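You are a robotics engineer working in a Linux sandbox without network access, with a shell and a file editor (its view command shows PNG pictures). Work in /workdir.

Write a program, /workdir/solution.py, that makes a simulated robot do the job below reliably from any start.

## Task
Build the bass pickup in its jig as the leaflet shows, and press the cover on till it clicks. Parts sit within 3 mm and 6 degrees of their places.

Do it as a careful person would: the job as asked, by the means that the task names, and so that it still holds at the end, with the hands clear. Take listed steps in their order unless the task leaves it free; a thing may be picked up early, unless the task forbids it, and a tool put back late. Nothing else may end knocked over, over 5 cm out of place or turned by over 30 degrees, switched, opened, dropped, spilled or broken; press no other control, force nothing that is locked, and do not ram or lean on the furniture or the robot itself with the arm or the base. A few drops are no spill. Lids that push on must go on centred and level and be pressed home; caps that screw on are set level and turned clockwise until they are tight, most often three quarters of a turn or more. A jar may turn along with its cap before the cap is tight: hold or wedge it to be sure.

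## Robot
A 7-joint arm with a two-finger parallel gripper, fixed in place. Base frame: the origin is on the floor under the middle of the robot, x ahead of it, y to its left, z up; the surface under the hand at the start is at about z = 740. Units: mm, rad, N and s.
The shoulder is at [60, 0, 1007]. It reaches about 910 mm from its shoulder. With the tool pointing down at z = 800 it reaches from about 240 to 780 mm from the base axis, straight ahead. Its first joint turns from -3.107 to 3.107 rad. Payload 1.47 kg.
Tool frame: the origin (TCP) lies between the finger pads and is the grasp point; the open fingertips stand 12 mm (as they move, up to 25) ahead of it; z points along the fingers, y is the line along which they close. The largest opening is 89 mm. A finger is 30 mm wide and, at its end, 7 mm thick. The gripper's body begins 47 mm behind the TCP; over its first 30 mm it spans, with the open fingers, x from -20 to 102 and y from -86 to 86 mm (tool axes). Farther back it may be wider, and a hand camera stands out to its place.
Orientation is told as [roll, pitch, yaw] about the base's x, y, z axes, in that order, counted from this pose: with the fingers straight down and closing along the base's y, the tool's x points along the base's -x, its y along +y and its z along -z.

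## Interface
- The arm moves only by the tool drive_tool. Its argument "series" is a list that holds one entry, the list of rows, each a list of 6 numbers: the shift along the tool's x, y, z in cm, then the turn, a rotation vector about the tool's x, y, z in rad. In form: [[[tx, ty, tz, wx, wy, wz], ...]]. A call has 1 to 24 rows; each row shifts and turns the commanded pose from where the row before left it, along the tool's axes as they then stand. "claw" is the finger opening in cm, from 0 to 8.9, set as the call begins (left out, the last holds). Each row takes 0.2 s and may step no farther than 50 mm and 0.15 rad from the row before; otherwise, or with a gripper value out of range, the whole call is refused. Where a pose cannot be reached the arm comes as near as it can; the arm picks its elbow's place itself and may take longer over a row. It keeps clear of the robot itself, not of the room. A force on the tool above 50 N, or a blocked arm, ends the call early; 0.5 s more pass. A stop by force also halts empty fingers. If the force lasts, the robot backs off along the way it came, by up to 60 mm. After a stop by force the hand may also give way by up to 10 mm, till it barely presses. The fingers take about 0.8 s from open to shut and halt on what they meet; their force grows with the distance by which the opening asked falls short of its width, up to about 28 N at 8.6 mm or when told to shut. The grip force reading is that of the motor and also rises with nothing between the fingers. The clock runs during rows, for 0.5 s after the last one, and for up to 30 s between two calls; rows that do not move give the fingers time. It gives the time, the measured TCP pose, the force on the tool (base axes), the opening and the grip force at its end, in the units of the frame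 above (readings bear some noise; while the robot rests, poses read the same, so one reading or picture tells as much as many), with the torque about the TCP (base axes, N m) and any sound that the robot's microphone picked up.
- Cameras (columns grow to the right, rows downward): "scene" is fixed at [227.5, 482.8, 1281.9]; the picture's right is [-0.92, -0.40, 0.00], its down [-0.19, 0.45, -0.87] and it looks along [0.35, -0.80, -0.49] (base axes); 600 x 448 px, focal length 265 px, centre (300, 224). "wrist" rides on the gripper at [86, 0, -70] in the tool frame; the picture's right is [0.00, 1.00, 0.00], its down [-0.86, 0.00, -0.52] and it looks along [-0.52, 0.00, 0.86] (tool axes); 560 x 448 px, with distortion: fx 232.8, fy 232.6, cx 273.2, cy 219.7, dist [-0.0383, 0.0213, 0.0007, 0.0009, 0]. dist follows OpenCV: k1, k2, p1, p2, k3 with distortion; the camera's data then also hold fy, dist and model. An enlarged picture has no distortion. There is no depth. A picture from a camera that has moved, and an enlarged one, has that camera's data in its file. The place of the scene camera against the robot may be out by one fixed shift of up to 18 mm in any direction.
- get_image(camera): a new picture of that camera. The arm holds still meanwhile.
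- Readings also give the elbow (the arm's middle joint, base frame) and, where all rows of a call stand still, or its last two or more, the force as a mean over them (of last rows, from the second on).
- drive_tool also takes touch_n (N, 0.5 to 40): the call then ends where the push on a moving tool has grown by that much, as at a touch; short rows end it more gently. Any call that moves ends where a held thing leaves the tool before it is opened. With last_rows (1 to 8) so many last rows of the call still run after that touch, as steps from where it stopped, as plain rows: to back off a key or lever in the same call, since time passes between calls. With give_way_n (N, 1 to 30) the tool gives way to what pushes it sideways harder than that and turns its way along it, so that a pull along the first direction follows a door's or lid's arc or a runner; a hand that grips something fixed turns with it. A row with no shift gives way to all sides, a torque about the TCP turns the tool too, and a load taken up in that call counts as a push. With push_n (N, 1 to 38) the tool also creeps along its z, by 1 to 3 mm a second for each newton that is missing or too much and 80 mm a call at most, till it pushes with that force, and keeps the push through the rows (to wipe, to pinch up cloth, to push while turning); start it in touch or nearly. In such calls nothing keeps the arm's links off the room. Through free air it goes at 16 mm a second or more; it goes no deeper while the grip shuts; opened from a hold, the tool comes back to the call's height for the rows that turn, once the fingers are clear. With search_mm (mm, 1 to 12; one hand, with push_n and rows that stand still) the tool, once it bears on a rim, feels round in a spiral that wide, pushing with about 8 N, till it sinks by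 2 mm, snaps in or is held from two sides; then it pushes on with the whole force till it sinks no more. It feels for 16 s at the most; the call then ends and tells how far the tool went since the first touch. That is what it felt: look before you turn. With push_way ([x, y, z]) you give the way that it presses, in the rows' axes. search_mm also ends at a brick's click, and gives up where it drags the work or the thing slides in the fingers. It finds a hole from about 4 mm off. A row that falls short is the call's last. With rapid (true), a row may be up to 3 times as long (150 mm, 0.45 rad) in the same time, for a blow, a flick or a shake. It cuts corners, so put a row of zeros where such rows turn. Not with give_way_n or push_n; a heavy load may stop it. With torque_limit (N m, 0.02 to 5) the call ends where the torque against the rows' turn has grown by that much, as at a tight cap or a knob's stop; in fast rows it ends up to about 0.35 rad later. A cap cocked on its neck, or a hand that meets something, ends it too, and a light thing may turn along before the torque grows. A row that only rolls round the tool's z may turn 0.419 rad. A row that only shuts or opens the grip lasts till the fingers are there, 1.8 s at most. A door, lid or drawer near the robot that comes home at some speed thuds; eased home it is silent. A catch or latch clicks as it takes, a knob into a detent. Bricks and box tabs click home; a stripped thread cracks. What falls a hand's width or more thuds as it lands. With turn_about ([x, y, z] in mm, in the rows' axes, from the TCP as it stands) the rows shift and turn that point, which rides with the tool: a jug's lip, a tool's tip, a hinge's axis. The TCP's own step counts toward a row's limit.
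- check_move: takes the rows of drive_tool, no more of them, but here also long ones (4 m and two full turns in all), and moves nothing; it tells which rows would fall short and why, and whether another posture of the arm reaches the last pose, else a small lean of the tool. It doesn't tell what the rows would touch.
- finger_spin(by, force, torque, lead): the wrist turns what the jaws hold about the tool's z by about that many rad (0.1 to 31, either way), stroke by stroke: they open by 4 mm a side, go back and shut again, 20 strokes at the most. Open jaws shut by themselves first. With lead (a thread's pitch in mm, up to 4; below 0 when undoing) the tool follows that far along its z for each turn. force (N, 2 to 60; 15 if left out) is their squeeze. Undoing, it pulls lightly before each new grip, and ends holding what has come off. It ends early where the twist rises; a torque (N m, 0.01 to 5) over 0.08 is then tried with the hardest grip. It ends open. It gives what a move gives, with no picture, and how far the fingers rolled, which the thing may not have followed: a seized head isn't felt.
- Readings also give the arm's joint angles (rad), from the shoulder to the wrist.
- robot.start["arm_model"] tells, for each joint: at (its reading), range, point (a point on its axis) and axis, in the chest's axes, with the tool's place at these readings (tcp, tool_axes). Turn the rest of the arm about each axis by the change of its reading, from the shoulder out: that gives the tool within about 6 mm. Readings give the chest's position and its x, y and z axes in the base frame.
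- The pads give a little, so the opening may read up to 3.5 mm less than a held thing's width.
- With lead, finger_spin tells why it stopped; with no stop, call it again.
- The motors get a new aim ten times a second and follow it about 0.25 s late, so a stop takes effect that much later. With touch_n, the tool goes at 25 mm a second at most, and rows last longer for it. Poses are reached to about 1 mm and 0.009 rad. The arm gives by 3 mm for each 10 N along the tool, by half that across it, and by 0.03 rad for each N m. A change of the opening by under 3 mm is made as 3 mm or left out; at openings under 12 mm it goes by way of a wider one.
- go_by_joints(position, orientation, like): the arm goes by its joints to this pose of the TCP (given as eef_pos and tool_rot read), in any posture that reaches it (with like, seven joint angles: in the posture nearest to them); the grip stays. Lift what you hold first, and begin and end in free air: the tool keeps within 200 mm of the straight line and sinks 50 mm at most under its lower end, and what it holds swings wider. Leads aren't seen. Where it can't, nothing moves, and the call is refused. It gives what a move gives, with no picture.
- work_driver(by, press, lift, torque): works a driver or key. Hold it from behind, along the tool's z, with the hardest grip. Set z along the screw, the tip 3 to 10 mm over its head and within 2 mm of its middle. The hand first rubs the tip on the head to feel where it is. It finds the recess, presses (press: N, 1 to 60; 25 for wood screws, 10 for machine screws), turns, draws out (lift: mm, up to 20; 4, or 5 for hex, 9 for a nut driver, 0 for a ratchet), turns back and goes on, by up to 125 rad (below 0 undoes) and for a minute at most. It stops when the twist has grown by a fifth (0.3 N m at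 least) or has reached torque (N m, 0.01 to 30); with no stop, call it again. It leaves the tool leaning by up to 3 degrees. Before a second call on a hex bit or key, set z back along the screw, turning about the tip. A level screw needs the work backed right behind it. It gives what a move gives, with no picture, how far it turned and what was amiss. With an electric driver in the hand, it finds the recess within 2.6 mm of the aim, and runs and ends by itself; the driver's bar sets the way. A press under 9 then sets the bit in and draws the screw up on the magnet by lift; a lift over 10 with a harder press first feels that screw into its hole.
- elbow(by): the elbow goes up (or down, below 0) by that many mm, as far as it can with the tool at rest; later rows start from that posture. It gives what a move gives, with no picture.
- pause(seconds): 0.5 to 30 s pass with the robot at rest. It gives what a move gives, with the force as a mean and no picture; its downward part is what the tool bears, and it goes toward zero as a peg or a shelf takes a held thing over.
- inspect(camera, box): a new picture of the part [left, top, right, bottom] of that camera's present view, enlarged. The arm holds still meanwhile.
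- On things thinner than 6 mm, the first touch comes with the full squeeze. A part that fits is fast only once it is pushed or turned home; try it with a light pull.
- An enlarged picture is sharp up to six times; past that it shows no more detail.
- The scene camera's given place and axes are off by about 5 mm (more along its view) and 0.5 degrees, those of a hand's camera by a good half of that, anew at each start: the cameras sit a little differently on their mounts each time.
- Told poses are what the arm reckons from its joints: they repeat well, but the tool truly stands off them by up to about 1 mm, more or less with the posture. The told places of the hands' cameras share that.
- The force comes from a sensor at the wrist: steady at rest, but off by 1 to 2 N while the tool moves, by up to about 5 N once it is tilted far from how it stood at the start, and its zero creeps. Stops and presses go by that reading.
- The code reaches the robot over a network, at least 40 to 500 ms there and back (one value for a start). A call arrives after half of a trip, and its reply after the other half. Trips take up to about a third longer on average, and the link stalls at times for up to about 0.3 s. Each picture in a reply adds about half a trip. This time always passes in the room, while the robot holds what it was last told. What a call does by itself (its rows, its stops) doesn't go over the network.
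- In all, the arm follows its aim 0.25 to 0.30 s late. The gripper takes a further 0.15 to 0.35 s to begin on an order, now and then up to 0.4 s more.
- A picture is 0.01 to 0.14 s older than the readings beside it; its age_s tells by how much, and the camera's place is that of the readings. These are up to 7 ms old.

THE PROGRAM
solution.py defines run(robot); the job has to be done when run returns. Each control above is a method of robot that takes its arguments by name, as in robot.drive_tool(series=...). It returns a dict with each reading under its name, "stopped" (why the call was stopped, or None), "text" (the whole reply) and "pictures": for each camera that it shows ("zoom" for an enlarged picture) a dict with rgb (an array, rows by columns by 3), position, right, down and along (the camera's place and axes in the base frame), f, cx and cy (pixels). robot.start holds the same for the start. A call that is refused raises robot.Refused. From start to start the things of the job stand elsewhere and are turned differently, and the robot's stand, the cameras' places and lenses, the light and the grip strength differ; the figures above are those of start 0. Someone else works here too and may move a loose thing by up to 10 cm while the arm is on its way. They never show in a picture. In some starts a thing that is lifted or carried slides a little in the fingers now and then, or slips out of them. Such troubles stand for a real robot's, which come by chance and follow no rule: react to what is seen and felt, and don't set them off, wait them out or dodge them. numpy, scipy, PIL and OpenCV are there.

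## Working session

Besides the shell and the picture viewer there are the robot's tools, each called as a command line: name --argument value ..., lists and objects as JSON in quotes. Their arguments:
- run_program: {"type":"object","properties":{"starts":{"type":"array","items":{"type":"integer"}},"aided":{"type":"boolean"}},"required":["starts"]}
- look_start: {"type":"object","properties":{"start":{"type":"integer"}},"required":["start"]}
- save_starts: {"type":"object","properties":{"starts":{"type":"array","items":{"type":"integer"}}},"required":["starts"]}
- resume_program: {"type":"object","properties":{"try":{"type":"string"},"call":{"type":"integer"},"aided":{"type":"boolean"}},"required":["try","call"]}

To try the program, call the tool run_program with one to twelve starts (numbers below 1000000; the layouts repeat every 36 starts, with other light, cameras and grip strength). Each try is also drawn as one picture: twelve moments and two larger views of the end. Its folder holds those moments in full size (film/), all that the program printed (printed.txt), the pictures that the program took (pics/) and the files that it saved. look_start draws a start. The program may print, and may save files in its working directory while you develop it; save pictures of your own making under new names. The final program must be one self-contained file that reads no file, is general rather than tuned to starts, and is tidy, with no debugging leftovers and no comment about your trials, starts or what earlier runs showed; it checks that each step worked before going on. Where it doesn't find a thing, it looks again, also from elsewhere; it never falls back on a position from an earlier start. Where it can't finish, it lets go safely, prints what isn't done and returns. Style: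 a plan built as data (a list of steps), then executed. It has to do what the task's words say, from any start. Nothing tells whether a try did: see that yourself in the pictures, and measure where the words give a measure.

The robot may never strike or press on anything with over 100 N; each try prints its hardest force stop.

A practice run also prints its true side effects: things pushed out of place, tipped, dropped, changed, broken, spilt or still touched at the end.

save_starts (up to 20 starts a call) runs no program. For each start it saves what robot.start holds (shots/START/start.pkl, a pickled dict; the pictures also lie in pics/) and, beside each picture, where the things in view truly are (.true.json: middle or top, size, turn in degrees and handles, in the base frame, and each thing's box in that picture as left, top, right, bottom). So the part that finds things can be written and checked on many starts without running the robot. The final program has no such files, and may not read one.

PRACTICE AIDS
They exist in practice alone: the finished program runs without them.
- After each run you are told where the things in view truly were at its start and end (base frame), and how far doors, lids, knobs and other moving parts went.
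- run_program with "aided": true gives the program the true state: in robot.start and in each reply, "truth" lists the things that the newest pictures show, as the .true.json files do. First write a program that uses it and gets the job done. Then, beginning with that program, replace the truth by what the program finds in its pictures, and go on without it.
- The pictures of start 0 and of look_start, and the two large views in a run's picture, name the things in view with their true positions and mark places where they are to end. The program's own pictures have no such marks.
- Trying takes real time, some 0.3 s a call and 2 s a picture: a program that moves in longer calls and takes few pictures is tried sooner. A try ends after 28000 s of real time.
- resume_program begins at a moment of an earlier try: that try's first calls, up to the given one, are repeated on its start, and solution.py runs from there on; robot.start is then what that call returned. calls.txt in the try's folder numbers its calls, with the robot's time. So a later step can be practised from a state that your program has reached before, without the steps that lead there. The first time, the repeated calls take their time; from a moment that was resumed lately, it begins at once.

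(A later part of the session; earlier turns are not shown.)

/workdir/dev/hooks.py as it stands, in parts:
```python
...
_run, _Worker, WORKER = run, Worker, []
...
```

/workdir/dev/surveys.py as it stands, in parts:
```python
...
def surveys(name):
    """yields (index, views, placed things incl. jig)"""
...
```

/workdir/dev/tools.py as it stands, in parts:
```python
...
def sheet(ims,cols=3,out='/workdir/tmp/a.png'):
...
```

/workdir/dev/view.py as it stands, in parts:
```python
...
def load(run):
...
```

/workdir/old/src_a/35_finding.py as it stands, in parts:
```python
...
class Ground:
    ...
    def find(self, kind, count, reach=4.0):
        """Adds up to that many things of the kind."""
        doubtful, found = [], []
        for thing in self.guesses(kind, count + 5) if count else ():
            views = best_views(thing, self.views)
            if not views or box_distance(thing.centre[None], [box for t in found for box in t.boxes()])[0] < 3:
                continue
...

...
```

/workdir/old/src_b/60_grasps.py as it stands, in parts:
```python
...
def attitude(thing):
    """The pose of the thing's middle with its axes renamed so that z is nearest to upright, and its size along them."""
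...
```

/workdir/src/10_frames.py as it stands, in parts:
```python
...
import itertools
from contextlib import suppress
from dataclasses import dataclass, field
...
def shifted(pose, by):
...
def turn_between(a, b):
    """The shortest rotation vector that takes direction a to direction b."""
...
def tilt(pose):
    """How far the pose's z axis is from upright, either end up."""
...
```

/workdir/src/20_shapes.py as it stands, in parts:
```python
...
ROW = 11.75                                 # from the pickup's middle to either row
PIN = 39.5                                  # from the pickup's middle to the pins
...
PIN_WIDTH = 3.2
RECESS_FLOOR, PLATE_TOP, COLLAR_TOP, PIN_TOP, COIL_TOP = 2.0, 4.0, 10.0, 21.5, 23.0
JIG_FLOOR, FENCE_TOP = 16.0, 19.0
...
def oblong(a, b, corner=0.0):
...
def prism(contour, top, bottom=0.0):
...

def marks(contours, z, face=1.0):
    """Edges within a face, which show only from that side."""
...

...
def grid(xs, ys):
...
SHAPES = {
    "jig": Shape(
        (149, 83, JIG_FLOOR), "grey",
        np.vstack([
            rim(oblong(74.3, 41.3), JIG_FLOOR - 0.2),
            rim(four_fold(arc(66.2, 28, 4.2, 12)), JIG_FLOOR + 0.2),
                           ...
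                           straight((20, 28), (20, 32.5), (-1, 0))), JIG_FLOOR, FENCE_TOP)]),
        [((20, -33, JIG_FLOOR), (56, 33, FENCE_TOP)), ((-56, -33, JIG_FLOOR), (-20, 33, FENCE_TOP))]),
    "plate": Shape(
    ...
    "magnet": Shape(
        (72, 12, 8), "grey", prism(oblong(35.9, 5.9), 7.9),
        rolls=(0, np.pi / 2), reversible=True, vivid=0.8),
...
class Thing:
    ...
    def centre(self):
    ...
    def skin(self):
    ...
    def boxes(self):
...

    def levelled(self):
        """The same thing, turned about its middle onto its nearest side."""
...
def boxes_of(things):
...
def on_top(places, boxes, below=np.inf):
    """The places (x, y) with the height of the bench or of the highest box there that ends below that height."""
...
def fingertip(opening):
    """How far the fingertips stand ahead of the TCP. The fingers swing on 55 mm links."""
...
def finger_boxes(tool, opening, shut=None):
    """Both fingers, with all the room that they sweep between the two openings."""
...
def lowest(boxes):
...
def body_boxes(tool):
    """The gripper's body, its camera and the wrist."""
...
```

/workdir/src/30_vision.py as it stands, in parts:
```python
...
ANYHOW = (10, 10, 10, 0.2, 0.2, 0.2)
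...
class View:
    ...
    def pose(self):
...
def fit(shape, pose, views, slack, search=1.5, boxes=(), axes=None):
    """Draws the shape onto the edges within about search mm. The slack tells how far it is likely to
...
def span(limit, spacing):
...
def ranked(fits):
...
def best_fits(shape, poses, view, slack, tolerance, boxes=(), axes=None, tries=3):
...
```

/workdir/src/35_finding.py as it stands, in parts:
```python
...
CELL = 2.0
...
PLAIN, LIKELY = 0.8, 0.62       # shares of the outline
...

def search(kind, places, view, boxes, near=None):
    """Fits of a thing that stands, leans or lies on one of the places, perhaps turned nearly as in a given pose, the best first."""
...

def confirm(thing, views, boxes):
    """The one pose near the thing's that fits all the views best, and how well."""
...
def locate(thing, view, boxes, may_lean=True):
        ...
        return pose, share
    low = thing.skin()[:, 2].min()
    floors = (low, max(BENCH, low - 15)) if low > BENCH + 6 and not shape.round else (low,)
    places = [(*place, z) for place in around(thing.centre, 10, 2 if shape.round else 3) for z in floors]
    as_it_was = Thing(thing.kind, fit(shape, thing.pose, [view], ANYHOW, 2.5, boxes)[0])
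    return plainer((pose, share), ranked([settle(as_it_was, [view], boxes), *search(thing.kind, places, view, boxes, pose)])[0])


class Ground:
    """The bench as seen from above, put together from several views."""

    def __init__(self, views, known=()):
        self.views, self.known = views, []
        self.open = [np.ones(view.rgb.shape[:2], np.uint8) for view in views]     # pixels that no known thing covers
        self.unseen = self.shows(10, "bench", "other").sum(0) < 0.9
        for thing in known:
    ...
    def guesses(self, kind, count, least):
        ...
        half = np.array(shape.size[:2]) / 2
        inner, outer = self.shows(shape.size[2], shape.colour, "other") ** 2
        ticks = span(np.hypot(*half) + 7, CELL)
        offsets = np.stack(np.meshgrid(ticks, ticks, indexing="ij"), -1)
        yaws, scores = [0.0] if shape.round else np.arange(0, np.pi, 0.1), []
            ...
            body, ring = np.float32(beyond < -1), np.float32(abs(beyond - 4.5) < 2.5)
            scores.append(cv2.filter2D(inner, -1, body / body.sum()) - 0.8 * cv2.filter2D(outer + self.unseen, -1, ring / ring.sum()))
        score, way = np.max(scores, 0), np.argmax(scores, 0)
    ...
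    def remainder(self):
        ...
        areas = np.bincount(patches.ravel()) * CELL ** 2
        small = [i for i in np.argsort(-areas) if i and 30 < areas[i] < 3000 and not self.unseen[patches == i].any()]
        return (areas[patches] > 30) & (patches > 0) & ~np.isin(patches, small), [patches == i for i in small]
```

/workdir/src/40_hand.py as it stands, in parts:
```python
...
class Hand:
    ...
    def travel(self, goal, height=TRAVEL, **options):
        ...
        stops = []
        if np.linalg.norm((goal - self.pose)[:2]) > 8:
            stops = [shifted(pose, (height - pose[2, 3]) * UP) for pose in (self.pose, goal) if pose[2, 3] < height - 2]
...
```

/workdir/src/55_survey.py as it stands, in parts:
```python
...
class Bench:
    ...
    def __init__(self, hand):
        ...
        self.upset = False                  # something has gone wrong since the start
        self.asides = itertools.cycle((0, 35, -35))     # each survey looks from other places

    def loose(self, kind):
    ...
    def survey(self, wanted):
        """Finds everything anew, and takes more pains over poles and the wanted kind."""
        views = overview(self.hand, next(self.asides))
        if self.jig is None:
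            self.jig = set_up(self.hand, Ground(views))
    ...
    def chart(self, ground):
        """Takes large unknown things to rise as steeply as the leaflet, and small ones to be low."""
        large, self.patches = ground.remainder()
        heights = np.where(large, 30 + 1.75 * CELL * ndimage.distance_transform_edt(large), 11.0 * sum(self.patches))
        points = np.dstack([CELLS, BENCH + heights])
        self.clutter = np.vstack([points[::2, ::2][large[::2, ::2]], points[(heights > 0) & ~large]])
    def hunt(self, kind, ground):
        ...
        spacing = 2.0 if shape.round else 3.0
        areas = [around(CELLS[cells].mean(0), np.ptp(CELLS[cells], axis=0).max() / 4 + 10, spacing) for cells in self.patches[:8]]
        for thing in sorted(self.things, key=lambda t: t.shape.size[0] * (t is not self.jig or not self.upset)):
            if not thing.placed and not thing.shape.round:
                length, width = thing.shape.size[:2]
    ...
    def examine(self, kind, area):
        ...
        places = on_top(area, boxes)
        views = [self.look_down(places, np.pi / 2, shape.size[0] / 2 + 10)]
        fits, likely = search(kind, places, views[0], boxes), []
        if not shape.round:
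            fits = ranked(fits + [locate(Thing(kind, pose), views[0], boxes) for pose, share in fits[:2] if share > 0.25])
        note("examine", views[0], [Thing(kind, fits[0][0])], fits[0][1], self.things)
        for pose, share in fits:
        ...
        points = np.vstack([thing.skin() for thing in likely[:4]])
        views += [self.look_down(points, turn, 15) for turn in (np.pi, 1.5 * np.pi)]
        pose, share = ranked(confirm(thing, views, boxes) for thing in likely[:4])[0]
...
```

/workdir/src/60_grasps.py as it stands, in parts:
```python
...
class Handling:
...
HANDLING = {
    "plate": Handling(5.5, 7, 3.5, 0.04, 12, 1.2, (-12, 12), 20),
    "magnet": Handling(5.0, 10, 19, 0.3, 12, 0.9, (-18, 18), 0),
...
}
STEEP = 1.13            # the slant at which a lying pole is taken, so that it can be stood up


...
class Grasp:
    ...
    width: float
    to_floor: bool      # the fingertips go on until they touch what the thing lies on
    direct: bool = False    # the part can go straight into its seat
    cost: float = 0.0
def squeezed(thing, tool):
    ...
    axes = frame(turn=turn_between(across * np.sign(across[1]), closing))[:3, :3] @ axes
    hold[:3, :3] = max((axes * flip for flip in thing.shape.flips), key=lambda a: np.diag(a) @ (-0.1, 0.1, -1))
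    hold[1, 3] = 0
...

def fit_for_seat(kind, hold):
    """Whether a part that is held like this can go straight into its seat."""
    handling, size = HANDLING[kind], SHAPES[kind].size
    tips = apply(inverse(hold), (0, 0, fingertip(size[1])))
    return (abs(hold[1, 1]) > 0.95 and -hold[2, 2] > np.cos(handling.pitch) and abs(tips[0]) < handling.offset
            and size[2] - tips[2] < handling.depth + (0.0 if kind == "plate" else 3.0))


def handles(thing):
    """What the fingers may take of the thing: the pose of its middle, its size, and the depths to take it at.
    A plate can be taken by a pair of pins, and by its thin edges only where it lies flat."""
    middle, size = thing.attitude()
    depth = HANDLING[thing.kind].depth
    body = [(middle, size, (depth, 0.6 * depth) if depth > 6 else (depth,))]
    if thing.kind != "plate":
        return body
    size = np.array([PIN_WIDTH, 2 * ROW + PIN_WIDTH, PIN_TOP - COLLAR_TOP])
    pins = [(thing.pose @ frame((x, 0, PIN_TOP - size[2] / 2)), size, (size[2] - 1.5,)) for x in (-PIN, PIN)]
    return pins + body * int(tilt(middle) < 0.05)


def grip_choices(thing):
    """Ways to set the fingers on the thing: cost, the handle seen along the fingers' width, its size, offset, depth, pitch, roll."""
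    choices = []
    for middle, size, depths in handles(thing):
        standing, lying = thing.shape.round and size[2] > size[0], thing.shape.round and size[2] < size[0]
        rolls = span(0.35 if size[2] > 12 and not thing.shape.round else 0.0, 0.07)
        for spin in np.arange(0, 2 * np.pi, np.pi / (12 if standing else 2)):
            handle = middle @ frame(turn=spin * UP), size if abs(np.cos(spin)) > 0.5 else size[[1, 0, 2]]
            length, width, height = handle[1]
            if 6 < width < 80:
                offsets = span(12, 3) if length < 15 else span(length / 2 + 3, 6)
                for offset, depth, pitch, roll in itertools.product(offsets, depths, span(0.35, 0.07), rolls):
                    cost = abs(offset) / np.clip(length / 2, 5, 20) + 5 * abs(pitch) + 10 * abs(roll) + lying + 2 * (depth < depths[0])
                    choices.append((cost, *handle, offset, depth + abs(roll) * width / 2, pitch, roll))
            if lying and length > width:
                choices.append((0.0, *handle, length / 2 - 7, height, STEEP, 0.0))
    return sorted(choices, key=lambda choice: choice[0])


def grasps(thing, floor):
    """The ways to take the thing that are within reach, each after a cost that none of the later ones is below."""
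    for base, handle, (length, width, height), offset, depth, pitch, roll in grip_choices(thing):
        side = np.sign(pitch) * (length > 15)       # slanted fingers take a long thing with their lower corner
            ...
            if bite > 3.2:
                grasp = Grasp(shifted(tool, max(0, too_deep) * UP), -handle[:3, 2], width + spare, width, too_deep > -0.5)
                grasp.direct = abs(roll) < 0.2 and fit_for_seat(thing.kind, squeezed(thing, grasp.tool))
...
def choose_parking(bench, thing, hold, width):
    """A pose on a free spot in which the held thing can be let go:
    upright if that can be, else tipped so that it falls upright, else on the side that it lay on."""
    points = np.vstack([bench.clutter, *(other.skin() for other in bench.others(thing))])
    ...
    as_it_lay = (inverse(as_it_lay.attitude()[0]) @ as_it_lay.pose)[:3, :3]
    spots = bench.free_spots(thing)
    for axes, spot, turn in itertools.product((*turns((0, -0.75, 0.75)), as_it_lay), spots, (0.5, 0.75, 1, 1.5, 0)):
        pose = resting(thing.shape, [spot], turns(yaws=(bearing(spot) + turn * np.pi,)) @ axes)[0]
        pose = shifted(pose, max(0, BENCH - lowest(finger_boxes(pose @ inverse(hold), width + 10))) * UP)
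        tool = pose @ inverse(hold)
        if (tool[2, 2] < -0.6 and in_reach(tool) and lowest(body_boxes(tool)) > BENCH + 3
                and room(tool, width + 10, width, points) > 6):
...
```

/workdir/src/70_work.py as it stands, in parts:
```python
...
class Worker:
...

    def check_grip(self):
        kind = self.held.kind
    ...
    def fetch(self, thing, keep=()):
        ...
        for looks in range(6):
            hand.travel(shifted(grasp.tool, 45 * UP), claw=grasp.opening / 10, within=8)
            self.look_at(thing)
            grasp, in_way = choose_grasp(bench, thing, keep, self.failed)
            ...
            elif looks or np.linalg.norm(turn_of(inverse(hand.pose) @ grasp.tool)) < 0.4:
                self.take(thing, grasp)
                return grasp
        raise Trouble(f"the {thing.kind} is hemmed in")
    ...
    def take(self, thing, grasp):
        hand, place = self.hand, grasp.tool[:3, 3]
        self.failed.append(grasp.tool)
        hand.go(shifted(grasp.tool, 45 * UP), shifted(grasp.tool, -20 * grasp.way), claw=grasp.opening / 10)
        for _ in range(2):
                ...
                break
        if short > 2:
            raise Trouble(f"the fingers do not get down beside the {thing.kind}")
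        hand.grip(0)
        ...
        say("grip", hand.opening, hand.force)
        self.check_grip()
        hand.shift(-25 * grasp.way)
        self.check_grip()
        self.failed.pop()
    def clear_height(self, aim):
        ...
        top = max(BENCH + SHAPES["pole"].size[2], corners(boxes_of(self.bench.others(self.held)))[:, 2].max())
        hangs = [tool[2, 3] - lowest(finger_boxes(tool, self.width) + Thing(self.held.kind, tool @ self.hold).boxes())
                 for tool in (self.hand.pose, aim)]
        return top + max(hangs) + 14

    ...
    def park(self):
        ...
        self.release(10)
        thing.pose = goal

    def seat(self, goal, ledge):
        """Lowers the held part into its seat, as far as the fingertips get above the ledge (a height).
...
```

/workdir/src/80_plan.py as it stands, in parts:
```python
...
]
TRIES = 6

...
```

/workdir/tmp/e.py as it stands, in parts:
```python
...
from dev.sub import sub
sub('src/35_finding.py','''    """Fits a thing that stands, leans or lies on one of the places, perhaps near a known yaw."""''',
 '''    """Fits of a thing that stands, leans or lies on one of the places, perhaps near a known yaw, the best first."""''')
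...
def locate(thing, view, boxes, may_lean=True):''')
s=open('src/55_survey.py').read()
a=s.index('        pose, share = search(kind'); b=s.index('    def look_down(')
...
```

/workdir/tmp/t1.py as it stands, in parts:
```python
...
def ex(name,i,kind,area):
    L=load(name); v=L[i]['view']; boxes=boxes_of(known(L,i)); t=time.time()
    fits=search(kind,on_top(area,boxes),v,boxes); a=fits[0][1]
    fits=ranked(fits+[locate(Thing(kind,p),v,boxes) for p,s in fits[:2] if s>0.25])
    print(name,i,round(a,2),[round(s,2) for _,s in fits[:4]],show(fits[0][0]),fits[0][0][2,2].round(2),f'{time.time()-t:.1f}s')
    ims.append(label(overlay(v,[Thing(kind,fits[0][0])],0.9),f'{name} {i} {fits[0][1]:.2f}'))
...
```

View /workdir/tmp/a.png

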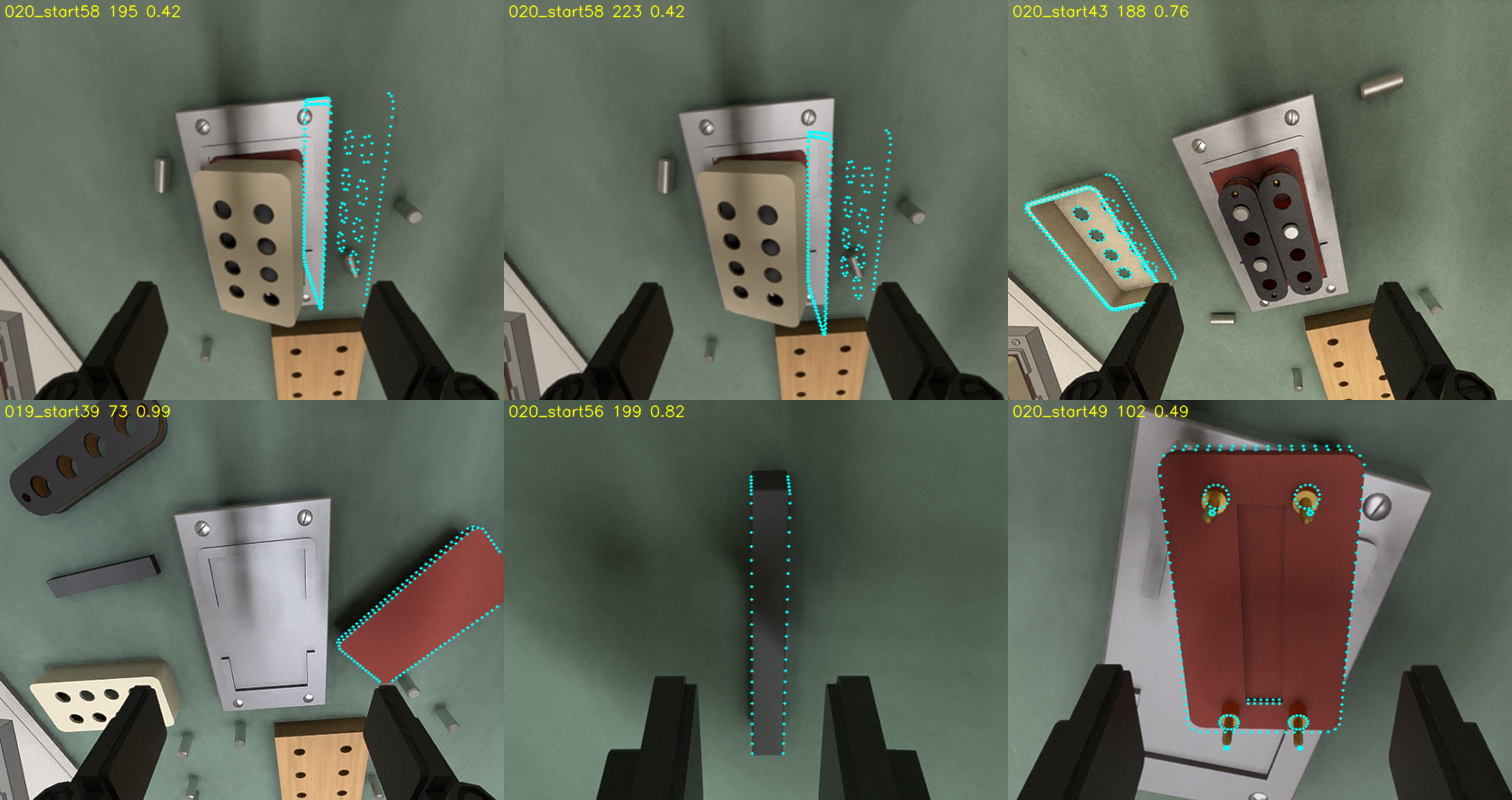

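```bash
cd /workdir && python3 - <<'E'
import glob,re,collections
cnt=collections.Counter(); lost=collections.Counter()
for d in sorted(glob.glob('runs/0[12]*_start*')):
    try: T=open(d+'/log.txt').read().split('\n')
    except: continue
    ev=[]; kind=None; down=''; n=0
    for i,l in enumerate(T):
        if '] look ' in l: kind=l.split()[3]
        if '] down ' in l: down=' '.join(l.split()[5:7]+l.split()[9:11])
        if '] grip ' in l: cnt[kind]+=1; n+=1
        if 'not in the fingers' in l and not any('INJECT' in x for x in T[max(0,i-3):i]): ev.append(f'#{n} LOST {kind}({down})'); lost[kind]+=1
        m=re.search(r'hover (\w+) (\S+) slid \[([^\]]*)\] \[([^\]]*)\]',l)
        if m:
            v=[float(x) for x in m[3].split()]; w=[float(x) for x in m[4].split()]
            if float(m[2])>0.6 and (abs(v[2])>1.6 or abs(v[0])>3 or abs(w[1])>70): ev.append(f'#{n} slid {m[1]} {v[0]:.0f},{v[2]:.1f},r{w[1]:.0f}')
    if ev: print(d[5:],'; '.join(ev)[:260])
print(cnt,lost)
E
```

```text
016_start48 #8 LOST pole(lean 0 open 20)
016_start57 #4 slid coil -0,3.9,r-9
016_start60 #7 slid pole -4,6.3,r183
016_start67 #2 LOST magnet(lean 3 open 22); #5 LOST coil(lean 16 open 32); #9 slid pole -4,6.3,r178; #12 slid pole -4,5.5,r188; #14 LOST pole(lean 4 open 20)
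016_start69 #2 slid plate -0,2.0,r-0; #3 LOST magnet(lean 4 open 22)
016_start71 #1 LOST plate(lean 14 open 61); #2 LOST plate(lean 14 open 59)
018_start61 #9 slid pole -4,6.4,r177; #11 slid pole -4,6.5,r172; #11 LOST pole(lean 0 open 20)
018_start62 #1 LOST plate(lean 0 open 61)
018_start67 #1 LOST plate(lean 0 open 61); #3 slid magnet -3,2.8,r-30; #8 slid pole -4,5.6,r157; #10 slid pole -4,6.3,r176; #14 slid pole -4,6.4,r179
019_start37 #4 LOST coil(lean 20 open 32); #5 LOST coil(lean 16 open 32); #6 LOST coil(lean 20 open 32); #7 LOST coil(lean 16 open 32); #8 LOST coil(lean 17 open 32)
019_start39 #1 LOST plate(lean 0 open 61)
019_start41 #15 slid pole -2,4.4,r241; #17 slid pole -3,3.9,r51; #19 LOST cover(lean 0 open 62); #20 slid cover -0,7.1,r9
019_start42 #6 LOST coil(lean 0 open 32); #8 slid coil -0,2.8,r-8
020_start38 #3 LOST plate(lean 0 open 61); #4 LOST plate(lean 19 open 34)
020_start43 #4 slid magnet -4,4.3,r-0
020_start52 #7 slid pole 0,1.8,r26
020_start54 #2 slid magnet -0,-2.3,r-66
020_start56 #1 LOST plate(lean 0 open 61); #3 slid plate 0,2.1,r-4
Counter({'pole': 219, 'coil': 73, 'plate': 59, 'magnet': 44, 'cover': 26}) Counter({'plate': 8, 'coil': 7, 'pole': 3, 'magnet': 2, 'cover': 1})
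```

```bash
cd /workdir && python3 - <<'E'
import sys; sys.path.insert(0,'/workdir')
from dev.sub import sub
f='src/20_shapes.py'
sub(f,"""        [((20, -33, JIG_FLOOR), (56, 33, FENCE_TOP)), ((-56, -33, JIG_FLOOR), (-20, 33, FENCE_TOP))]),""",
"""        [((*x[:1], *y[:1], JIG_FLOOR), (*x[1:], *y[1:], FENCE_TOP)) for x, y in
         grid(((20, 56), (-56, -20)), ((27.5, 33), (-33, -27.5))) + grid(((50.5, 56), (-56, -50.5)), [(-33, 33)])]),""".replace("(*x[:1], *y[:1], JIG_FLOOR), (*x[1:], *y[1:], FENCE_TOP)","(x[0], y[0], JIG_FLOOR), (x[1], y[1], FENCE_TOP)"))
sub(f,"""        (72, 12, 8), "grey", prism(oblong(35.9, 5.9), 7.9),""","""        (72, 12, 8), "grey", np.vstack([prism(oblong(35.9, 5.9), 7.9), uprights(35.9, 5.9, 7.9)]),""")
sub(f,'''def marks(contours''','''def uprights(a, b, top):
    """The four upright edges of a box."""
    return [(sx * a, sy * b, z, 0, 0, 1, sx, 0, 0, 0, sy, 0, 0) for sx, sy, z in
            itertools.product((1, -1), (1, -1), np.linspace(1.5, top - 1.5, 3))]


def marks(contours''')
f='src/35_finding.py'
s=open(f).read()
a=s.index("def search(kind"); b=s.index("def confirm(")
s=s[:a]+'''def search(kind, places, axes, view, boxes, patience=1):
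    """Fits of a thing that rests on one of the places with one of the axes, the best first."""
    shape = SHAPES[kind]
    tries = min(60, 3 + patience * len(places) * len(axes) // 8000)
    fits = best_fits(shape, resting(shape, places, axes), view, ANYHOW, 1.5 if shape.round else 2.5, boxes, tries=tries)
    return ranked(settle(Thing(kind, pose), [view], boxes) for pose, _ in fits[:2 + tries // 6])


def sweep(kind, places, view, boxes):
    """Fits of a thing that stands, lies or leans any way round on one of the places, the best first."""
    shape, fits = SHAPES[kind], []
    if shape.round:
        ways = [turns(), turns((0,), (np.pi / 2,), span(1.5, 0.17))]
        ways += [turns((0,), (0.25, 0.5, 0.75, 1.0, 1.3), span(3.0, 0.33))] * (len(places) < 500)
        return ranked(found for axes in ways for found in search(kind, places, axes, view, boxes, 4))
    for roll in shape.rolls:
        found = search(kind, places, turns((roll,), (0,), span(np.pi / 2, 0.06)), view, boxes, 4)
        fits += found + [locate(Thing(kind, pose), view, boxes) for pose, share in found[:1] if share > 0.25]
        if ranked(fits)[0][1] > PLAIN:
            break
    return ranked(fits)


'''+s[b:]
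a=s.index("    low = thing.skin()[:, 2].min()"); b=s.index("class Ground")
s=s[:a]+'''    low = thing.skin()[:, 2].min()
    floors = (low, max(BENCH, low - 15)) if low > BENCH + 6 and not shape.round else (low,)
    places = [(*place, z) for place in around(thing.centre, 10, 2 if shape.round else 3) for z in floors]
    fits = [settle(Thing(thing.kind, fit(shape, thing.pose, [view], ANYHOW, 2.5, boxes)[0]), [view], boxes)]
    if shape.round:
        fits += sweep(thing.kind, places, view, boxes)
    else:
        roll, yaws = np.arctan2(pose[2, 1], pose[2, 2]), heading(pose) + span(0.1, 0.05)
        for axes in (turns(roll + span(0.5, 0.1), span(0.28, 0.07), yaws), *(turns((side,), (0,), yaws) for side in shape.rolls)):
            fits += search(thing.kind, places, axes, view, boxes)
    return plainer((pose, share), ranked(fits)[0])


'''+s[b:]
open(f,'w').write(s)
sub(f,"30 < areas[i] < 3000","30 < areas[i] < 9000")
f='src/55_survey.py'
sub(f,'''        fits, likely = search(kind, places, views[0], boxes), []
        if not shape.round:
            fits = ranked(fits + [locate(Thing(kind, pose), views[0], boxes) for pose, share in fits[:2] if share > 0.25])
''','''        fits, likely = sweep(kind, places, views[0], boxes), []
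''')
sub(f,'''        """Takes large unknown things to rise as steeply as the leaflet, and small ones to be low."""
        large, self.patches = ground.remainder()
        heights = np.where(large, 30 + 1.75 * CELL * ndimage.distance_transform_edt(large), 11.0 * sum(self.patches))
''','''        """Takes large unknown things to rise as steeply as the leaflet, and small ones to be about as high as a part of their size."""
        large, self.patches = ground.remainder()
        small = sum(cells * np.clip(9 + cells.sum() * CELL ** 2 / 100, 11, 50) for cells in self.patches)
        heights = np.where(large, 30 + 1.75 * CELL * ndimage.distance_transform_edt(large), small)
''')
sub(f,'''        areas = [around(CELLS[cells].mean(0), np.ptp(CELLS[cells], axis=0).max() / 4 + 10, spacing) for cells in self.patches[:8]]
''','''        areas = [around(CELLS[cells].mean(0), np.ptp(CELLS[cells], axis=0).max() / 4 + 10, spacing) for cells in self.patches[:8]
                 if 0.1 < cells.sum() * CELL ** 2 / (shape.size[0] * max(shape.size[1:])) < 15]
''')
E
sed -i 's/fits=search(kind,on_top(area,boxes),v,boxes)/fits=sweep(kind,on_top(area,boxes),v,boxes)/; /fits=ranked(fits+/d; s/\[round(s,2) for/[round(float(s),2) for/' tmp/t1.py && python3 tmp/t1.py
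```

```text
020_start58 195 0.42 [0.42, 0.41, 0.4, 0.36] [619.14 -78.61 786.95] yaw 89.2 tilt 87.9 -0.04 64.2s
020_start58 223 0.8 [0.8, 0.44, 0.42, 0.41] [647.99 -49.9  770.1 ] yaw 89.7 tilt 21.2 0.93 65.5s
020_start43 188 0.76 [0.76, 0.76, 0.76, 0.76] [ 719.38 -165.96  761.99] yaw 89.3 tilt 0.1 -1.0 24.3s
019_start39 73 0.99 [0.99, 0.99, 0.99, 0.74] [446.  -51.  761.5] yaw 44.2 tilt 0.0 -1.0 6.0s
020_start56 199 0.51 0.82 [ 384.58 -207.8   746.  ] yaw 53.6 tilt 90.0 3.4s
020_start49 102 0.58 0.92 [541.79 -75.56 759.01] yaw -74.1 tilt 3.1 4.7s
```

View /workdir/tmp/a.png

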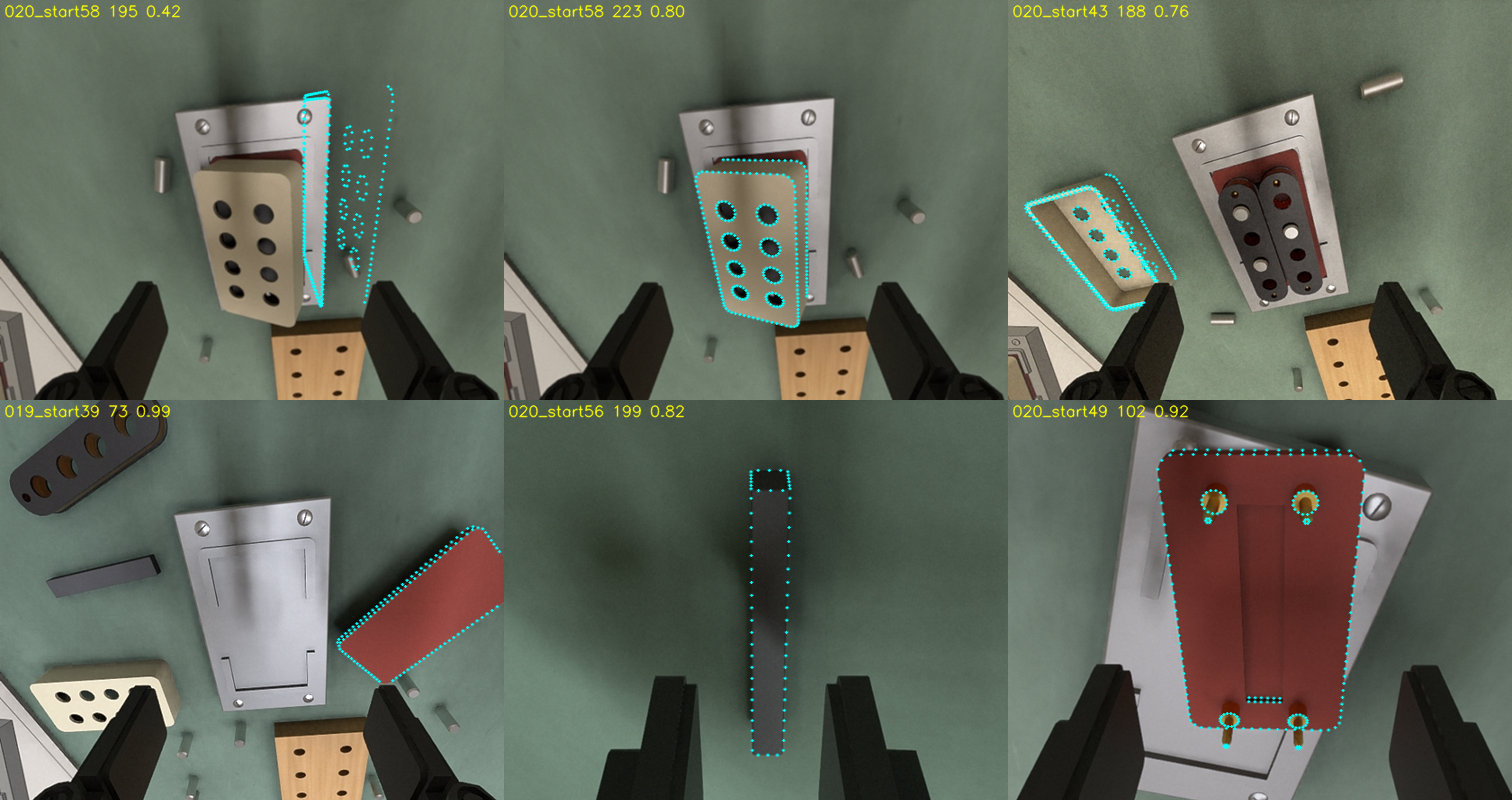

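```bash
cd /workdir && cat > tmp/t2.py <<'E'
import sys,time; sys.path.insert(0,'/workdir')
from dev.tools import *
from dev.view import load
from dev.surveys import surveys
def known(L,i): return [Thing(*k) for k in next(e for e in L[i::-1] if e['known'])['known']]
L=load('020_start58'); v=L[195]['view']; boxes=boxes_of(known(L,195))
found=search('cover',on_top(np.array(grid(647+span(41,3),-49+span(74,3))),boxes),turns((0,),(0,),span(np.pi/2,.06)),v,boxes,4)
for p,s in found[:6]:
    q,t=locate(Thing('cover',p),v,boxes); print(show(p),round(s,2),'->',show(q),round(t,2))
ims=[]
for name,at in (('020_start52',116),('020_start43',169),('019_start39',52)):
    for i,views,kn in surveys(name):
        if abs(i-at)<4:
            g=Ground(views,kn); kind='plate' if '39' in name else 'cover'
            for k in ('stand',): g.find(k,1)
            gs=list(g.guesses(kind,4,0.6)); print(name,i,[t.centre.round() for t in gs])
            g.find(kind,1); print('   found',[(t.kind,show(t.pose),t.pose[2,2].round(1)) for t in g.known[-1:]])
            m=g.shows(22,'other')[0]; im=np.dstack([m*255,m*255,np.maximum(m,g.unseen)*255]).astype(np.uint8)
            for t in gs: cv2.circle(im,tuple(int(x) for x in ((t.centre[:2]-CELLS[0,0])/CELL)[::-1]),4,(0,255,0),-1)
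            ims.append(im[::-1,::-1].copy())
sheet(ims,3)
E
python3 tmp/t2.py
```

```text
[641.72 -78.76 779.  ] yaw -89.9 tilt 0.0 0.31 -> [641.72 -78.91 779.  ] yaw -89.9 tilt 0.0 0.31
[648.51 -77.62 776.74] yaw -88.7 tilt 5.6 0.31 -> [647.95 -78.31 777.49] yaw -89.0 tilt 6.3 0.33
[641.72 -61.11 779.  ] yaw 90.1 tilt 0.0 0.3 -> [647.92 -49.86 769.97] yaw 89.6 tilt 21.5 0.8
[641.72 -61.12 779.  ] yaw -89.9 tilt 0.0 0.3 -> [647.9  -49.85 769.97] yaw -90.4 tilt 21.5 0.8
[632.9  -57.78 782.7 ] yaw 89.5 tilt 0.0 0.3 -> [623.09 -57.04 808.95] yaw 90.1 tilt 90.0 0.41
[641.69 -78.31 779.  ] yaw 90.0 tilt 0.0 0.3 -> [641.73 -79.16 779.  ] yaw 90.1 tilt 0.0 0.31
020_start52 116 [array([538., -36., 751.]), array([906., -20., 751.]), array([904.,  96., 751.]), array([274., 204., 751.])]
   found [('cover', '[537.42 -35.84 762.  ] yaw 105.9 tilt 0.0', np.float64(-1.0))]
020_start43 169 [array([ 720., -164.,  751.]), array([764., 382., 751.]), array([764., 246., 751.]), array([ 842., -348.,  751.])]
   found [('cover', '[ 720.45 -164.13  762.  ] yaw 89.3 tilt 0.0', np.float64(-1.0))]
019_start39 52 [array([446., -50., 742.])]
   found [('plate', '[445.18 -50.48 761.5 ] yaw 44.3 tilt 0.0', np.float64(-1.0))]
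```

View /workdir/tmp/a.png

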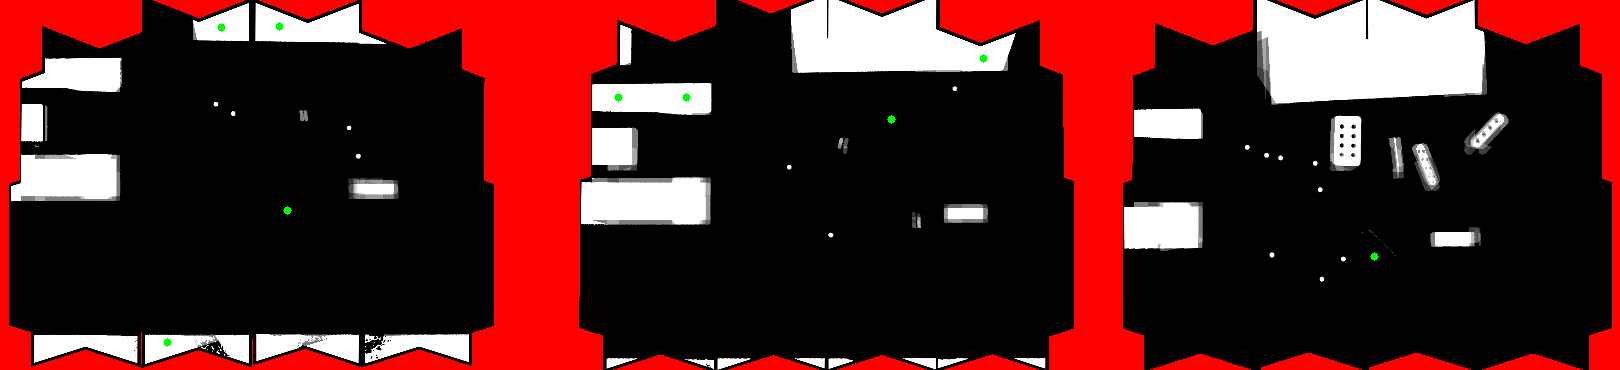

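```bash
cd /workdir && python3 - <<'E'
import sys; sys.path.insert(0,'/workdir')
from dev.sub import sub
f='src/35_finding.py'
sub(f,"for pose, share in found[:1] if share > 0.25]","for pose, share in found[:1 if roll else 4] if share > 0.25]")
sub(f,"""        inner, outer = self.shows(shape.size[2], shape.colour, "other") ** 2
""","""        inner, outer = self.shows(shape.size[2], shape.colour, "other") ** 2
        outer = np.maximum(outer, ndimage.binary_dilation(self.unseen, iterations=6))
""")
sub(f,"cv2.filter2D(outer + self.unseen, -1,","cv2.filter2D(outer, -1,")
f='src/55_survey.py'
sub(f,"""        self.asides = itertools.cycle((0, 35, -35))     # each survey looks from other places
""","""        self.surveys = 0                    # each one looks from other places
""")
sub(f,"""        views = overview(self.hand, next(self.asides))
""","""        views = overview(self.hand, (0, 35, -35)[self.surveys % 3])
        self.surveys += 1
""")
sub(f,"""        views = [self.look_down(places, np.pi / 2, shape.size[0] / 2 + 10)]
""","""        sides = np.roll((0.5, 1.0, 1.5), self.surveys - 1) * np.pi
        views = [self.look_down(places, sides[0], shape.size[0] / 2 + 10)]
""")
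sub(f,"for turn in (np.pi, 1.5 * np.pi)]","for turn in sides[1:]]")
f='src/60_grasps.py'
sub(f,'''"plate": Handling(5.5, 7, 3.5, 0.04, 12, 1.2, (-12, 12), 20),''','''"plate": Handling(10.0, 6.8, 6, 0.1, 12, 1.2, (-12, 12), 20),''')
sub(f,"""STEEP = 1.13            # the slant at which a lying pole is taken, so that it can be stood up
""","""STEEP = 1.13            # the slant at which a part is taken that has to be stood up or turned over
""")
sub(f,"""    to_floor: bool      # the fingertips go on until they touch what the thing lies on
""","""    bite: float         # how far the fingertips get down the thing's sides
    to_floor: bool      # they go on until they touch what the thing lies on
""")
sub(f,"key=lambda a: np.diag(a) @ (-0.1, 0.1, -1))","key=lambda a: np.diag(a) @ (-0.1, 0.1, -1) - 0.1 * a[1, 0])")
s=open(f).read()
a=s.index("def fit_for_seat"); b=s.index("def grasps(")
s=s[:a]+'''def fit_for_seat(kind, hold):
    """Whether a part that is held like this can go straight into its seat. The plate is held lengthwise, all else across."""
    handling, size = HANDLING[kind], SHAPES[kind].size
    across = int(kind != "plate")
    tips = apply(inverse(hold), (0, 0, fingertip(size[across])))
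    return (abs(hold[1, across]) > 0.95 and -hold[2, 2] > np.cos(handling.pitch)
            and abs(tips[1 - across]) < handling.offset and size[2] - tips[2] < handling.depth + 3)


def handles(thing):
    """What the fingers may take of the thing: the pose of its middle and its size.
    An upright plate is taken by all four pins, or else by a pair of them."""
    if thing.kind != "plate" or thing.pose[2, 2] < 0.5:
        return [thing.attitude()]
    height = PIN_TOP - COLLAR_TOP
    return [(thing.pose @ frame((x, 0, PIN_TOP - height / 2)), np.array([length + PIN_WIDTH, width + PIN_WIDTH, height]))
            for x, length, width in ((0, 2 * PIN, 0), (-PIN, 0, 2 * ROW), (PIN, 0, 2 * ROW))]


def settings(thing, length, width, height):
    """Ways to set the fingers on a handle of that size: cost, offset along it, depth, pitch and roll."""
    shape, usual = thing.shape, HANDLING[thing.kind].depth
    if width > 80:
        return [(0.0, 0.0, usual, 0.0, 0.0)]
    lying = shape.round and height < shape.size[2]
    overturned = not shape.reversible and thing.pose[2, 2] < -0.5
    found = [(0.0, length / 2 - min(18, 0.3 * length), min(16, length, height + 12 * overturned), STEEP, 0.0)]
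    found *= bool((lying or overturned) and length > width)
    offsets = span(12, 3) if length < 15 else span(length / 2 + 3, 6)
    depths = (usual, 0.6 * usual) if usual > 6 and thing.kind != "plate" else (usual,)
    rolls = span(0.35 if height > 12 and not shape.round else 0.0, 0.07)
    for offset, depth, pitch, roll in itertools.product(offsets, depths, span(0.35, 0.07), rolls):
        cost = abs(offset) / np.clip(length / 2, 5, 20) + 5 * abs(pitch) + 10 * abs(roll) + 2 * (depth < usual)
        found.append((cost + lying + 3 * overturned, offset, depth + abs(roll) * width / 2, pitch, roll))
    return found


def grip_choices(thing):
    """Each handle from each side, as a pose with y across it and its size, with each setting, the cheapest first."""
    choices = []
    for middle, size in handles(thing):
        for spin in np.arange(0, 2 * np.pi, np.pi / (12 if thing.shape.round and size[2] > size[0] else 2)):
            seen = size if abs(np.cos(spin)) > 0.5 else size[[1, 0, 2]]
            if 6 < seen[1] < 83:
                choices += [(middle @ frame(turn=spin * UP), seen, setting) for setting in settings(thing, *seen)]
    return sorted(choices, key=lambda choice: choice[2][0])


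'''+s[b:]
open(f,'w').write(s)
sub(f,"for base, handle, (length, width, height), offset, depth, pitch, roll in grip_choices(thing):","for handle, (length, width, height), (base, offset, depth, pitch, roll) in grip_choices(thing):")
sub(f,"width + spare, width, too_deep > -0.5)","width + spare, width, bite, too_deep > -0.5)")
sub(f,'''    upright if that can be, else tipped so that it falls upright, else on the side that it lay on."""''','''    upright if that can be, else tipped so that it falls upright, else on the side that it lay on."""''')
sub(f,'''    spots = bench.free_spots(thing)
    for axes, spot, turn in itertools.product((*turns((0, -0.75, 0.75)), as_it_lay), spots, (0.5, 0.75, 1, 1.5, 0)):
''','''    ways = [*turns((0, -0.75, 0.75)), *turns(pitches=(-0.95, 0.95))[:2 * (not thing.shape.reversible)], as_it_lay]
    for axes, spot, turn in itertools.product(ways, bench.free_spots(thing), (0.5, 0.75, 1, 1.5, 0)):
''')
sub(f,"if (tool[2, 2] < -0.6 and in_reach(tool)","if (tool[2, 2] < -0.45 and in_reach(tool)")
f='src/70_work.py'
sub(f,"""        if short > 2:
""","""        if short > max(2, min(grasp.bite - 4, 4)):
""")
f='src/80_plan.py'
sub(f,"TRIES = 6","TRIES = 8")
E
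cat dev/evalplan.py | head -60
```

```text
import sys,time; sys.path.insert(0,'/workdir')
from dev.evalfind import *
import layouts
def world(i):
    import os
    T=[t for t in layouts.things(i) if t['name'] in KINDS]
    if os.path.exists(f'/workdir/runs/014_start{i}/more.pkl') and i!=9: T=[t for t in pickle.load(open(f'/workdir/runs/014_start{i}/more.pkl','rb'))['truth'] if t['name'] in KINDS]
    b=Bench(None); b.things=[Thing(KINDS[t['name']],frame((*t['centre'][:2],t['foot_top_z'][0]),np.radians(t['yaw'])*UP)) for t in T if not t['tilt']]
    r=[t for t in b.things if t.kind=='rest' and abs(np.cos(heading(t.pose)))<.02]; s=[t for t in b.things if t.kind=='stand' and abs(np.cos(heading(t.pose)))<.02]
    p=s[0].pose[:3,3]+(39,-186,0) if s else r[0].pose[:3,3]+(64,159,0) if r else None
    if p is None: return None
    b.jig=Thing('jig',frame(p,np.pi/2*UP)); b.things.append(b.jig); return b
for i in map(int,sys.argv[1:]) if len(sys.argv)>1 else range(36):
    b=world(i); out=[]; t0=time.time()
    if b is None: print(i,'no jig'); continue
    for kind in ('plate','magnet','coil','pole','cover'):
        while b.loose(kind):
            t=b.loose(kind)[0]
            try:
                g,w=choose_grasp(b,t)
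                if g.cost>.7 or w:
                    h=squeezed(t,g.tool); out.append(f"{kind} c{g.cost:.1f} lean{np.degrees(tilt(g.tool)):.0f} x{h[0,3]:.0f} o{g.opening-g.width:.0f} {'' if fit_for_seat(kind,h) else 'REGRASP'}{[o.kind for o in w] or ''}")
                    if not fit_for_seat(kind,h): choose_parking(b,t,h,g.width)
            except Trouble as e: out.append(f'!!{e}')
            b.things.remove(t)
    print(i,f'{time.time()-t0:.0f}s',' | '.join(out))
```

```bash
cd /workdir && python3 - <<'E'
import sys; sys.path.insert(0,'/workdir')
from dev.sub import sub
f='src/60_grasps.py'
sub(f,"""    found = [(0.0, length / 2 - min(18, 0.3 * length), min(16, length, height + 12 * overturned), STEEP, 0.0)]
    found *= bool((lying or overturned) and length > width)
""","""    found = []
    if (lying or overturned) and length > width:
        found.append((0.0, length / 2 - min(18, 0.3 * length), height if lying else 16, STEEP, 0.0))
""")
f='src/20_shapes.py'
sub(f,'''    def levelled(self):''','''    def toppled(self):
        """The same thing, fallen upright about its lowest edge."""
        skin = self.skin()
        pivot = skin[skin[:, 2] < skin[:, 2].min() + 0.5].mean(0)
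        return Thing(self.kind, frame((*pivot[:2], BENCH), turn_between(self.pose[:3, 2], UP)) @ frame(-pivot) @ self.pose)

    def levelled(self):''')
f='src/40_hand.py'
sub(f,"if np.linalg.norm((goal - self.pose)[:2]) > 8:","if np.linalg.norm((goal - self.pose)[:2]) > 8 or goal[:3, 2] @ self.pose[:3, 2] < 0.85:")
f='src/70_work.py'
sub(f,"""        thing.pose = goal

""","""        thing.pose = Thing(thing.kind, goal).toppled().pose if 0.1 < goal[2, 2] < 0.9 else goal

""")
sub(f,"""        hangs = [tool[2, 3] - lowest(finger_boxes(tool, self.width) + Thing(self.held.kind, tool @ self.hold).boxes())
                 for tool in (self.hand.pose, aim)]
""","""        hangs = [tool[2, 3] - lowest(body_boxes(tool) + finger_boxes(tool, self.width) + Thing(self.held.kind, tool @ self.hold).boxes())
                 for tool in (self.hand.pose, aim)]
        if aim[:3, 2] @ self.hand.pose[:3, 2] < 0.85 or tilt(aim) > 0.5:
            hangs.append(np.linalg.norm(apply(self.hold, self.held.shape.skin), axis=1).max())
""")
sub(f,"""            hand.travel(shifted(grasp.tool, 45 * UP), claw=grasp.opening / 10, within=8)
""","""            with self.trying(grasp):
                hand.travel(shifted(grasp.tool, 45 * UP), claw=grasp.opening / 10, within=8)
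""")
sub(f,"""                self.take(thing, grasp)
""","""                with self.trying(grasp):
                    self.take(thing, grasp)
""")
sub(f,"""        self.failed.append(grasp.tool)
        hand.go(""","""        hand.go(""")
sub(f,"""        self.check_grip()
        self.failed.pop()
""","""        self.check_grip()
""")
sub(f,'''    def check_grip(self):''','''    @contextmanager
    def trying(self, grasp):
        """Remembers the grasp as one to avoid, unless all goes well."""
        self.failed.append(grasp.tool)
        yield
        self.failed.pop()

    def check_grip(self):''')
sub('src/10_frames.py',"from contextlib import suppress","from contextlib import contextmanager, suppress")
E
cat > dev/mkresume.py <<'E'
# mkresume.py NAME FIRSTSTEP [short]: hook to go on from a moment of that try, with the steps before FIRSTSTEP done
import sys,pickle,re,numpy as np
name,first=sys.argv[1],int(sys.argv[2]); short=len(sys.argv)>3
m=pickle.load(open(f'/workdir/runs/{name}/more.pkl','rb')); rise=float(re.search(r'\] rise (\S+)',open(f'/workdir/runs/{name}/log.txt').read())[1])
last=int(sys.argv[3]) if short else 99
open('/workdir/tmp/resume.py','w').write(f'''
_steps=[s for i,s in enumerate(PLAN) if i<{first} and i not in (5,7,8,10,11)]; PLAN[:]=PLAN[{first}:{last}]; TRIES=3
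def Worker(robot):
    robot.start=robot.get_image(camera="wrist") | {{k:v for k,v in robot.pause(seconds=0.5).items() if k!="pictures"}}
    w=_Worker(robot); WORKER.append(w); w.hand.rise={rise}; w.hand.camera.mount=np.array({m['mount'].tolist()}); w.hand.camera.bench_tint=np.array({m['tint'].tolist()})
    w.bench.jig=Thing("jig",np.array({m['jig'].tolist()})); w.bench.upset=True
    w.bench.things=[Thing(s.kind,s.goal(w.bench),True) for s in _steps]+[w.bench.jig]
    STOCK["pole"]=sum(s.kind=="pole" for s in _steps); w.hand.grip(89); w.hand.lift(60)
    return w
''')
E
python3 dev/evalplan.py 0 2 9 14 16 22 31 35; python3 dev/mkresume.py 019_start39 0 1 && dev/build.sh tmp/resume.py; sed -n 136,140p runs/019_start39/calls.txt | cut -c1-150
```

```text
0 2s 
2 2s coil c2.1 lean11 x-7 o10 
9 7s pole c2.0 lean0 x0 o10  | cover c1.1 lean12 x-8 o10 
14 8s coil c1.4 lean8 x0 o10  | coil c0.7 lean4 x0 o10  | pole c2.0 lean0 x0 o10 
16 2s coil c1.8 lean9 x-6 o10  | coil c1.5 lean12 x-2 o10 
22 8s magnet c3.5 lean4 x-0 o10 REGRASP | pole c0.8 lean8 x-2 o10  | pole c2.0 lean0 x-0 o10 
31 3s coil c7.2 lean16 x-0 o5  | cover c1.8 lean9 x6 o10 
35 8s coil c2.1 lean16 x-4 o10  | pole c2.2 lean0 x0 o10 
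1607 solution.py
136 274.5 s drive_tool
137 276.4 s drive_tool
138 277.8 s drive_tool
139 279.6 s drive_tool
140 281.1 s drive_tool
```

resume_program --try "019_start39" --call 138

```text
start 39: the program ran to its end; ended at 439 s after 78 calls; force stops 0; side effects: none; picture: runs/021_start39/film.png
truly, at the start (base frame, mm): pickup base plate middle [344.0, -238.0, 751.0], turned 176.0 degrees; ceramic bar magnet middle [647.0, -92.0, 744.0], turned -173.0 degrees; wound bass coil middle [628.0, -154.0, 746.0], turned -158.0 degrees; wound bass coil middle [699.0, -276.0, 746.0], turned -43.0 degrees; steel pole piece middle [441.0, 12.0, 751.0], turned 142.0 degrees; steel pole piece middle [643.0, 138.0, 751.0], turned -9.0 degrees; steel pole piece middle [632.0, 69.0, 751.0], turned -90.0 degrees; steel pole piece middle [449.0, 155.0, 751.0], turned -92.0 degrees; steel pole piece middle [401.0, 55.0, 751.0], turned -93.0 degrees; steel pole piece middle [665.0, 204.0, 751.0], turned 13.0 degrees; steel pole piece middle [580.0, 59.0, 751.0], turned -1.0 degrees; steel pole piece middle [648.0, 166.0, 751.0], turned -125.0 degrees; bass pickup cover middle [677.0, 4.0, 751.0], turned -1.0 degrees; pole piece stand middle [507.0, 135.0, 748.0], turned -90.0 degrees; plate rest middle [482.0, -210.0, 745.0], turned -90.0 degrees
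truly, at the end (base frame, mm): pickup base plate middle [547.0, -50.0, 767.0], turned -89.0 degrees; ceramic bar magnet middle [647.0, -92.0, 744.0], turned -173.0 degrees; wound bass coil middle [628.0, -154.0, 746.0], turned -158.0 degrees; steel pole piece middle [441.0, 12.0, 751.0], turned 142.0 degrees; steel pole piece middle [643.0, 138.0, 751.0], turned -9.0 degrees; steel pole piece middle [632.0, 69.0, 751.0], turned -90.0 degrees; steel pole piece middle [449.0, 155.0, 751.0], turned -92.0 degrees; steel pole piece middle [401.0, 55.0, 751.0], turned -93.0 degrees; steel pole piece middle [580.0, 59.0, 751.0], turned -1.0 degrees; steel pole piece middle [648.0, 166.0, 751.0], turned -125.0 degrees; bass pickup cover middle [677.0, 4.0, 751.0], turned -1.0 degrees; pole piece stand middle [507.0, 135.0, 748.0], turned -90.0 degrees; plate rest middle [482.0, -210.0, 745.0], turned -90.0 degrees; pickup leaflet middle [863.0, -50.0, 873.0], turned -87.0 degrees
The pickup is built.
```

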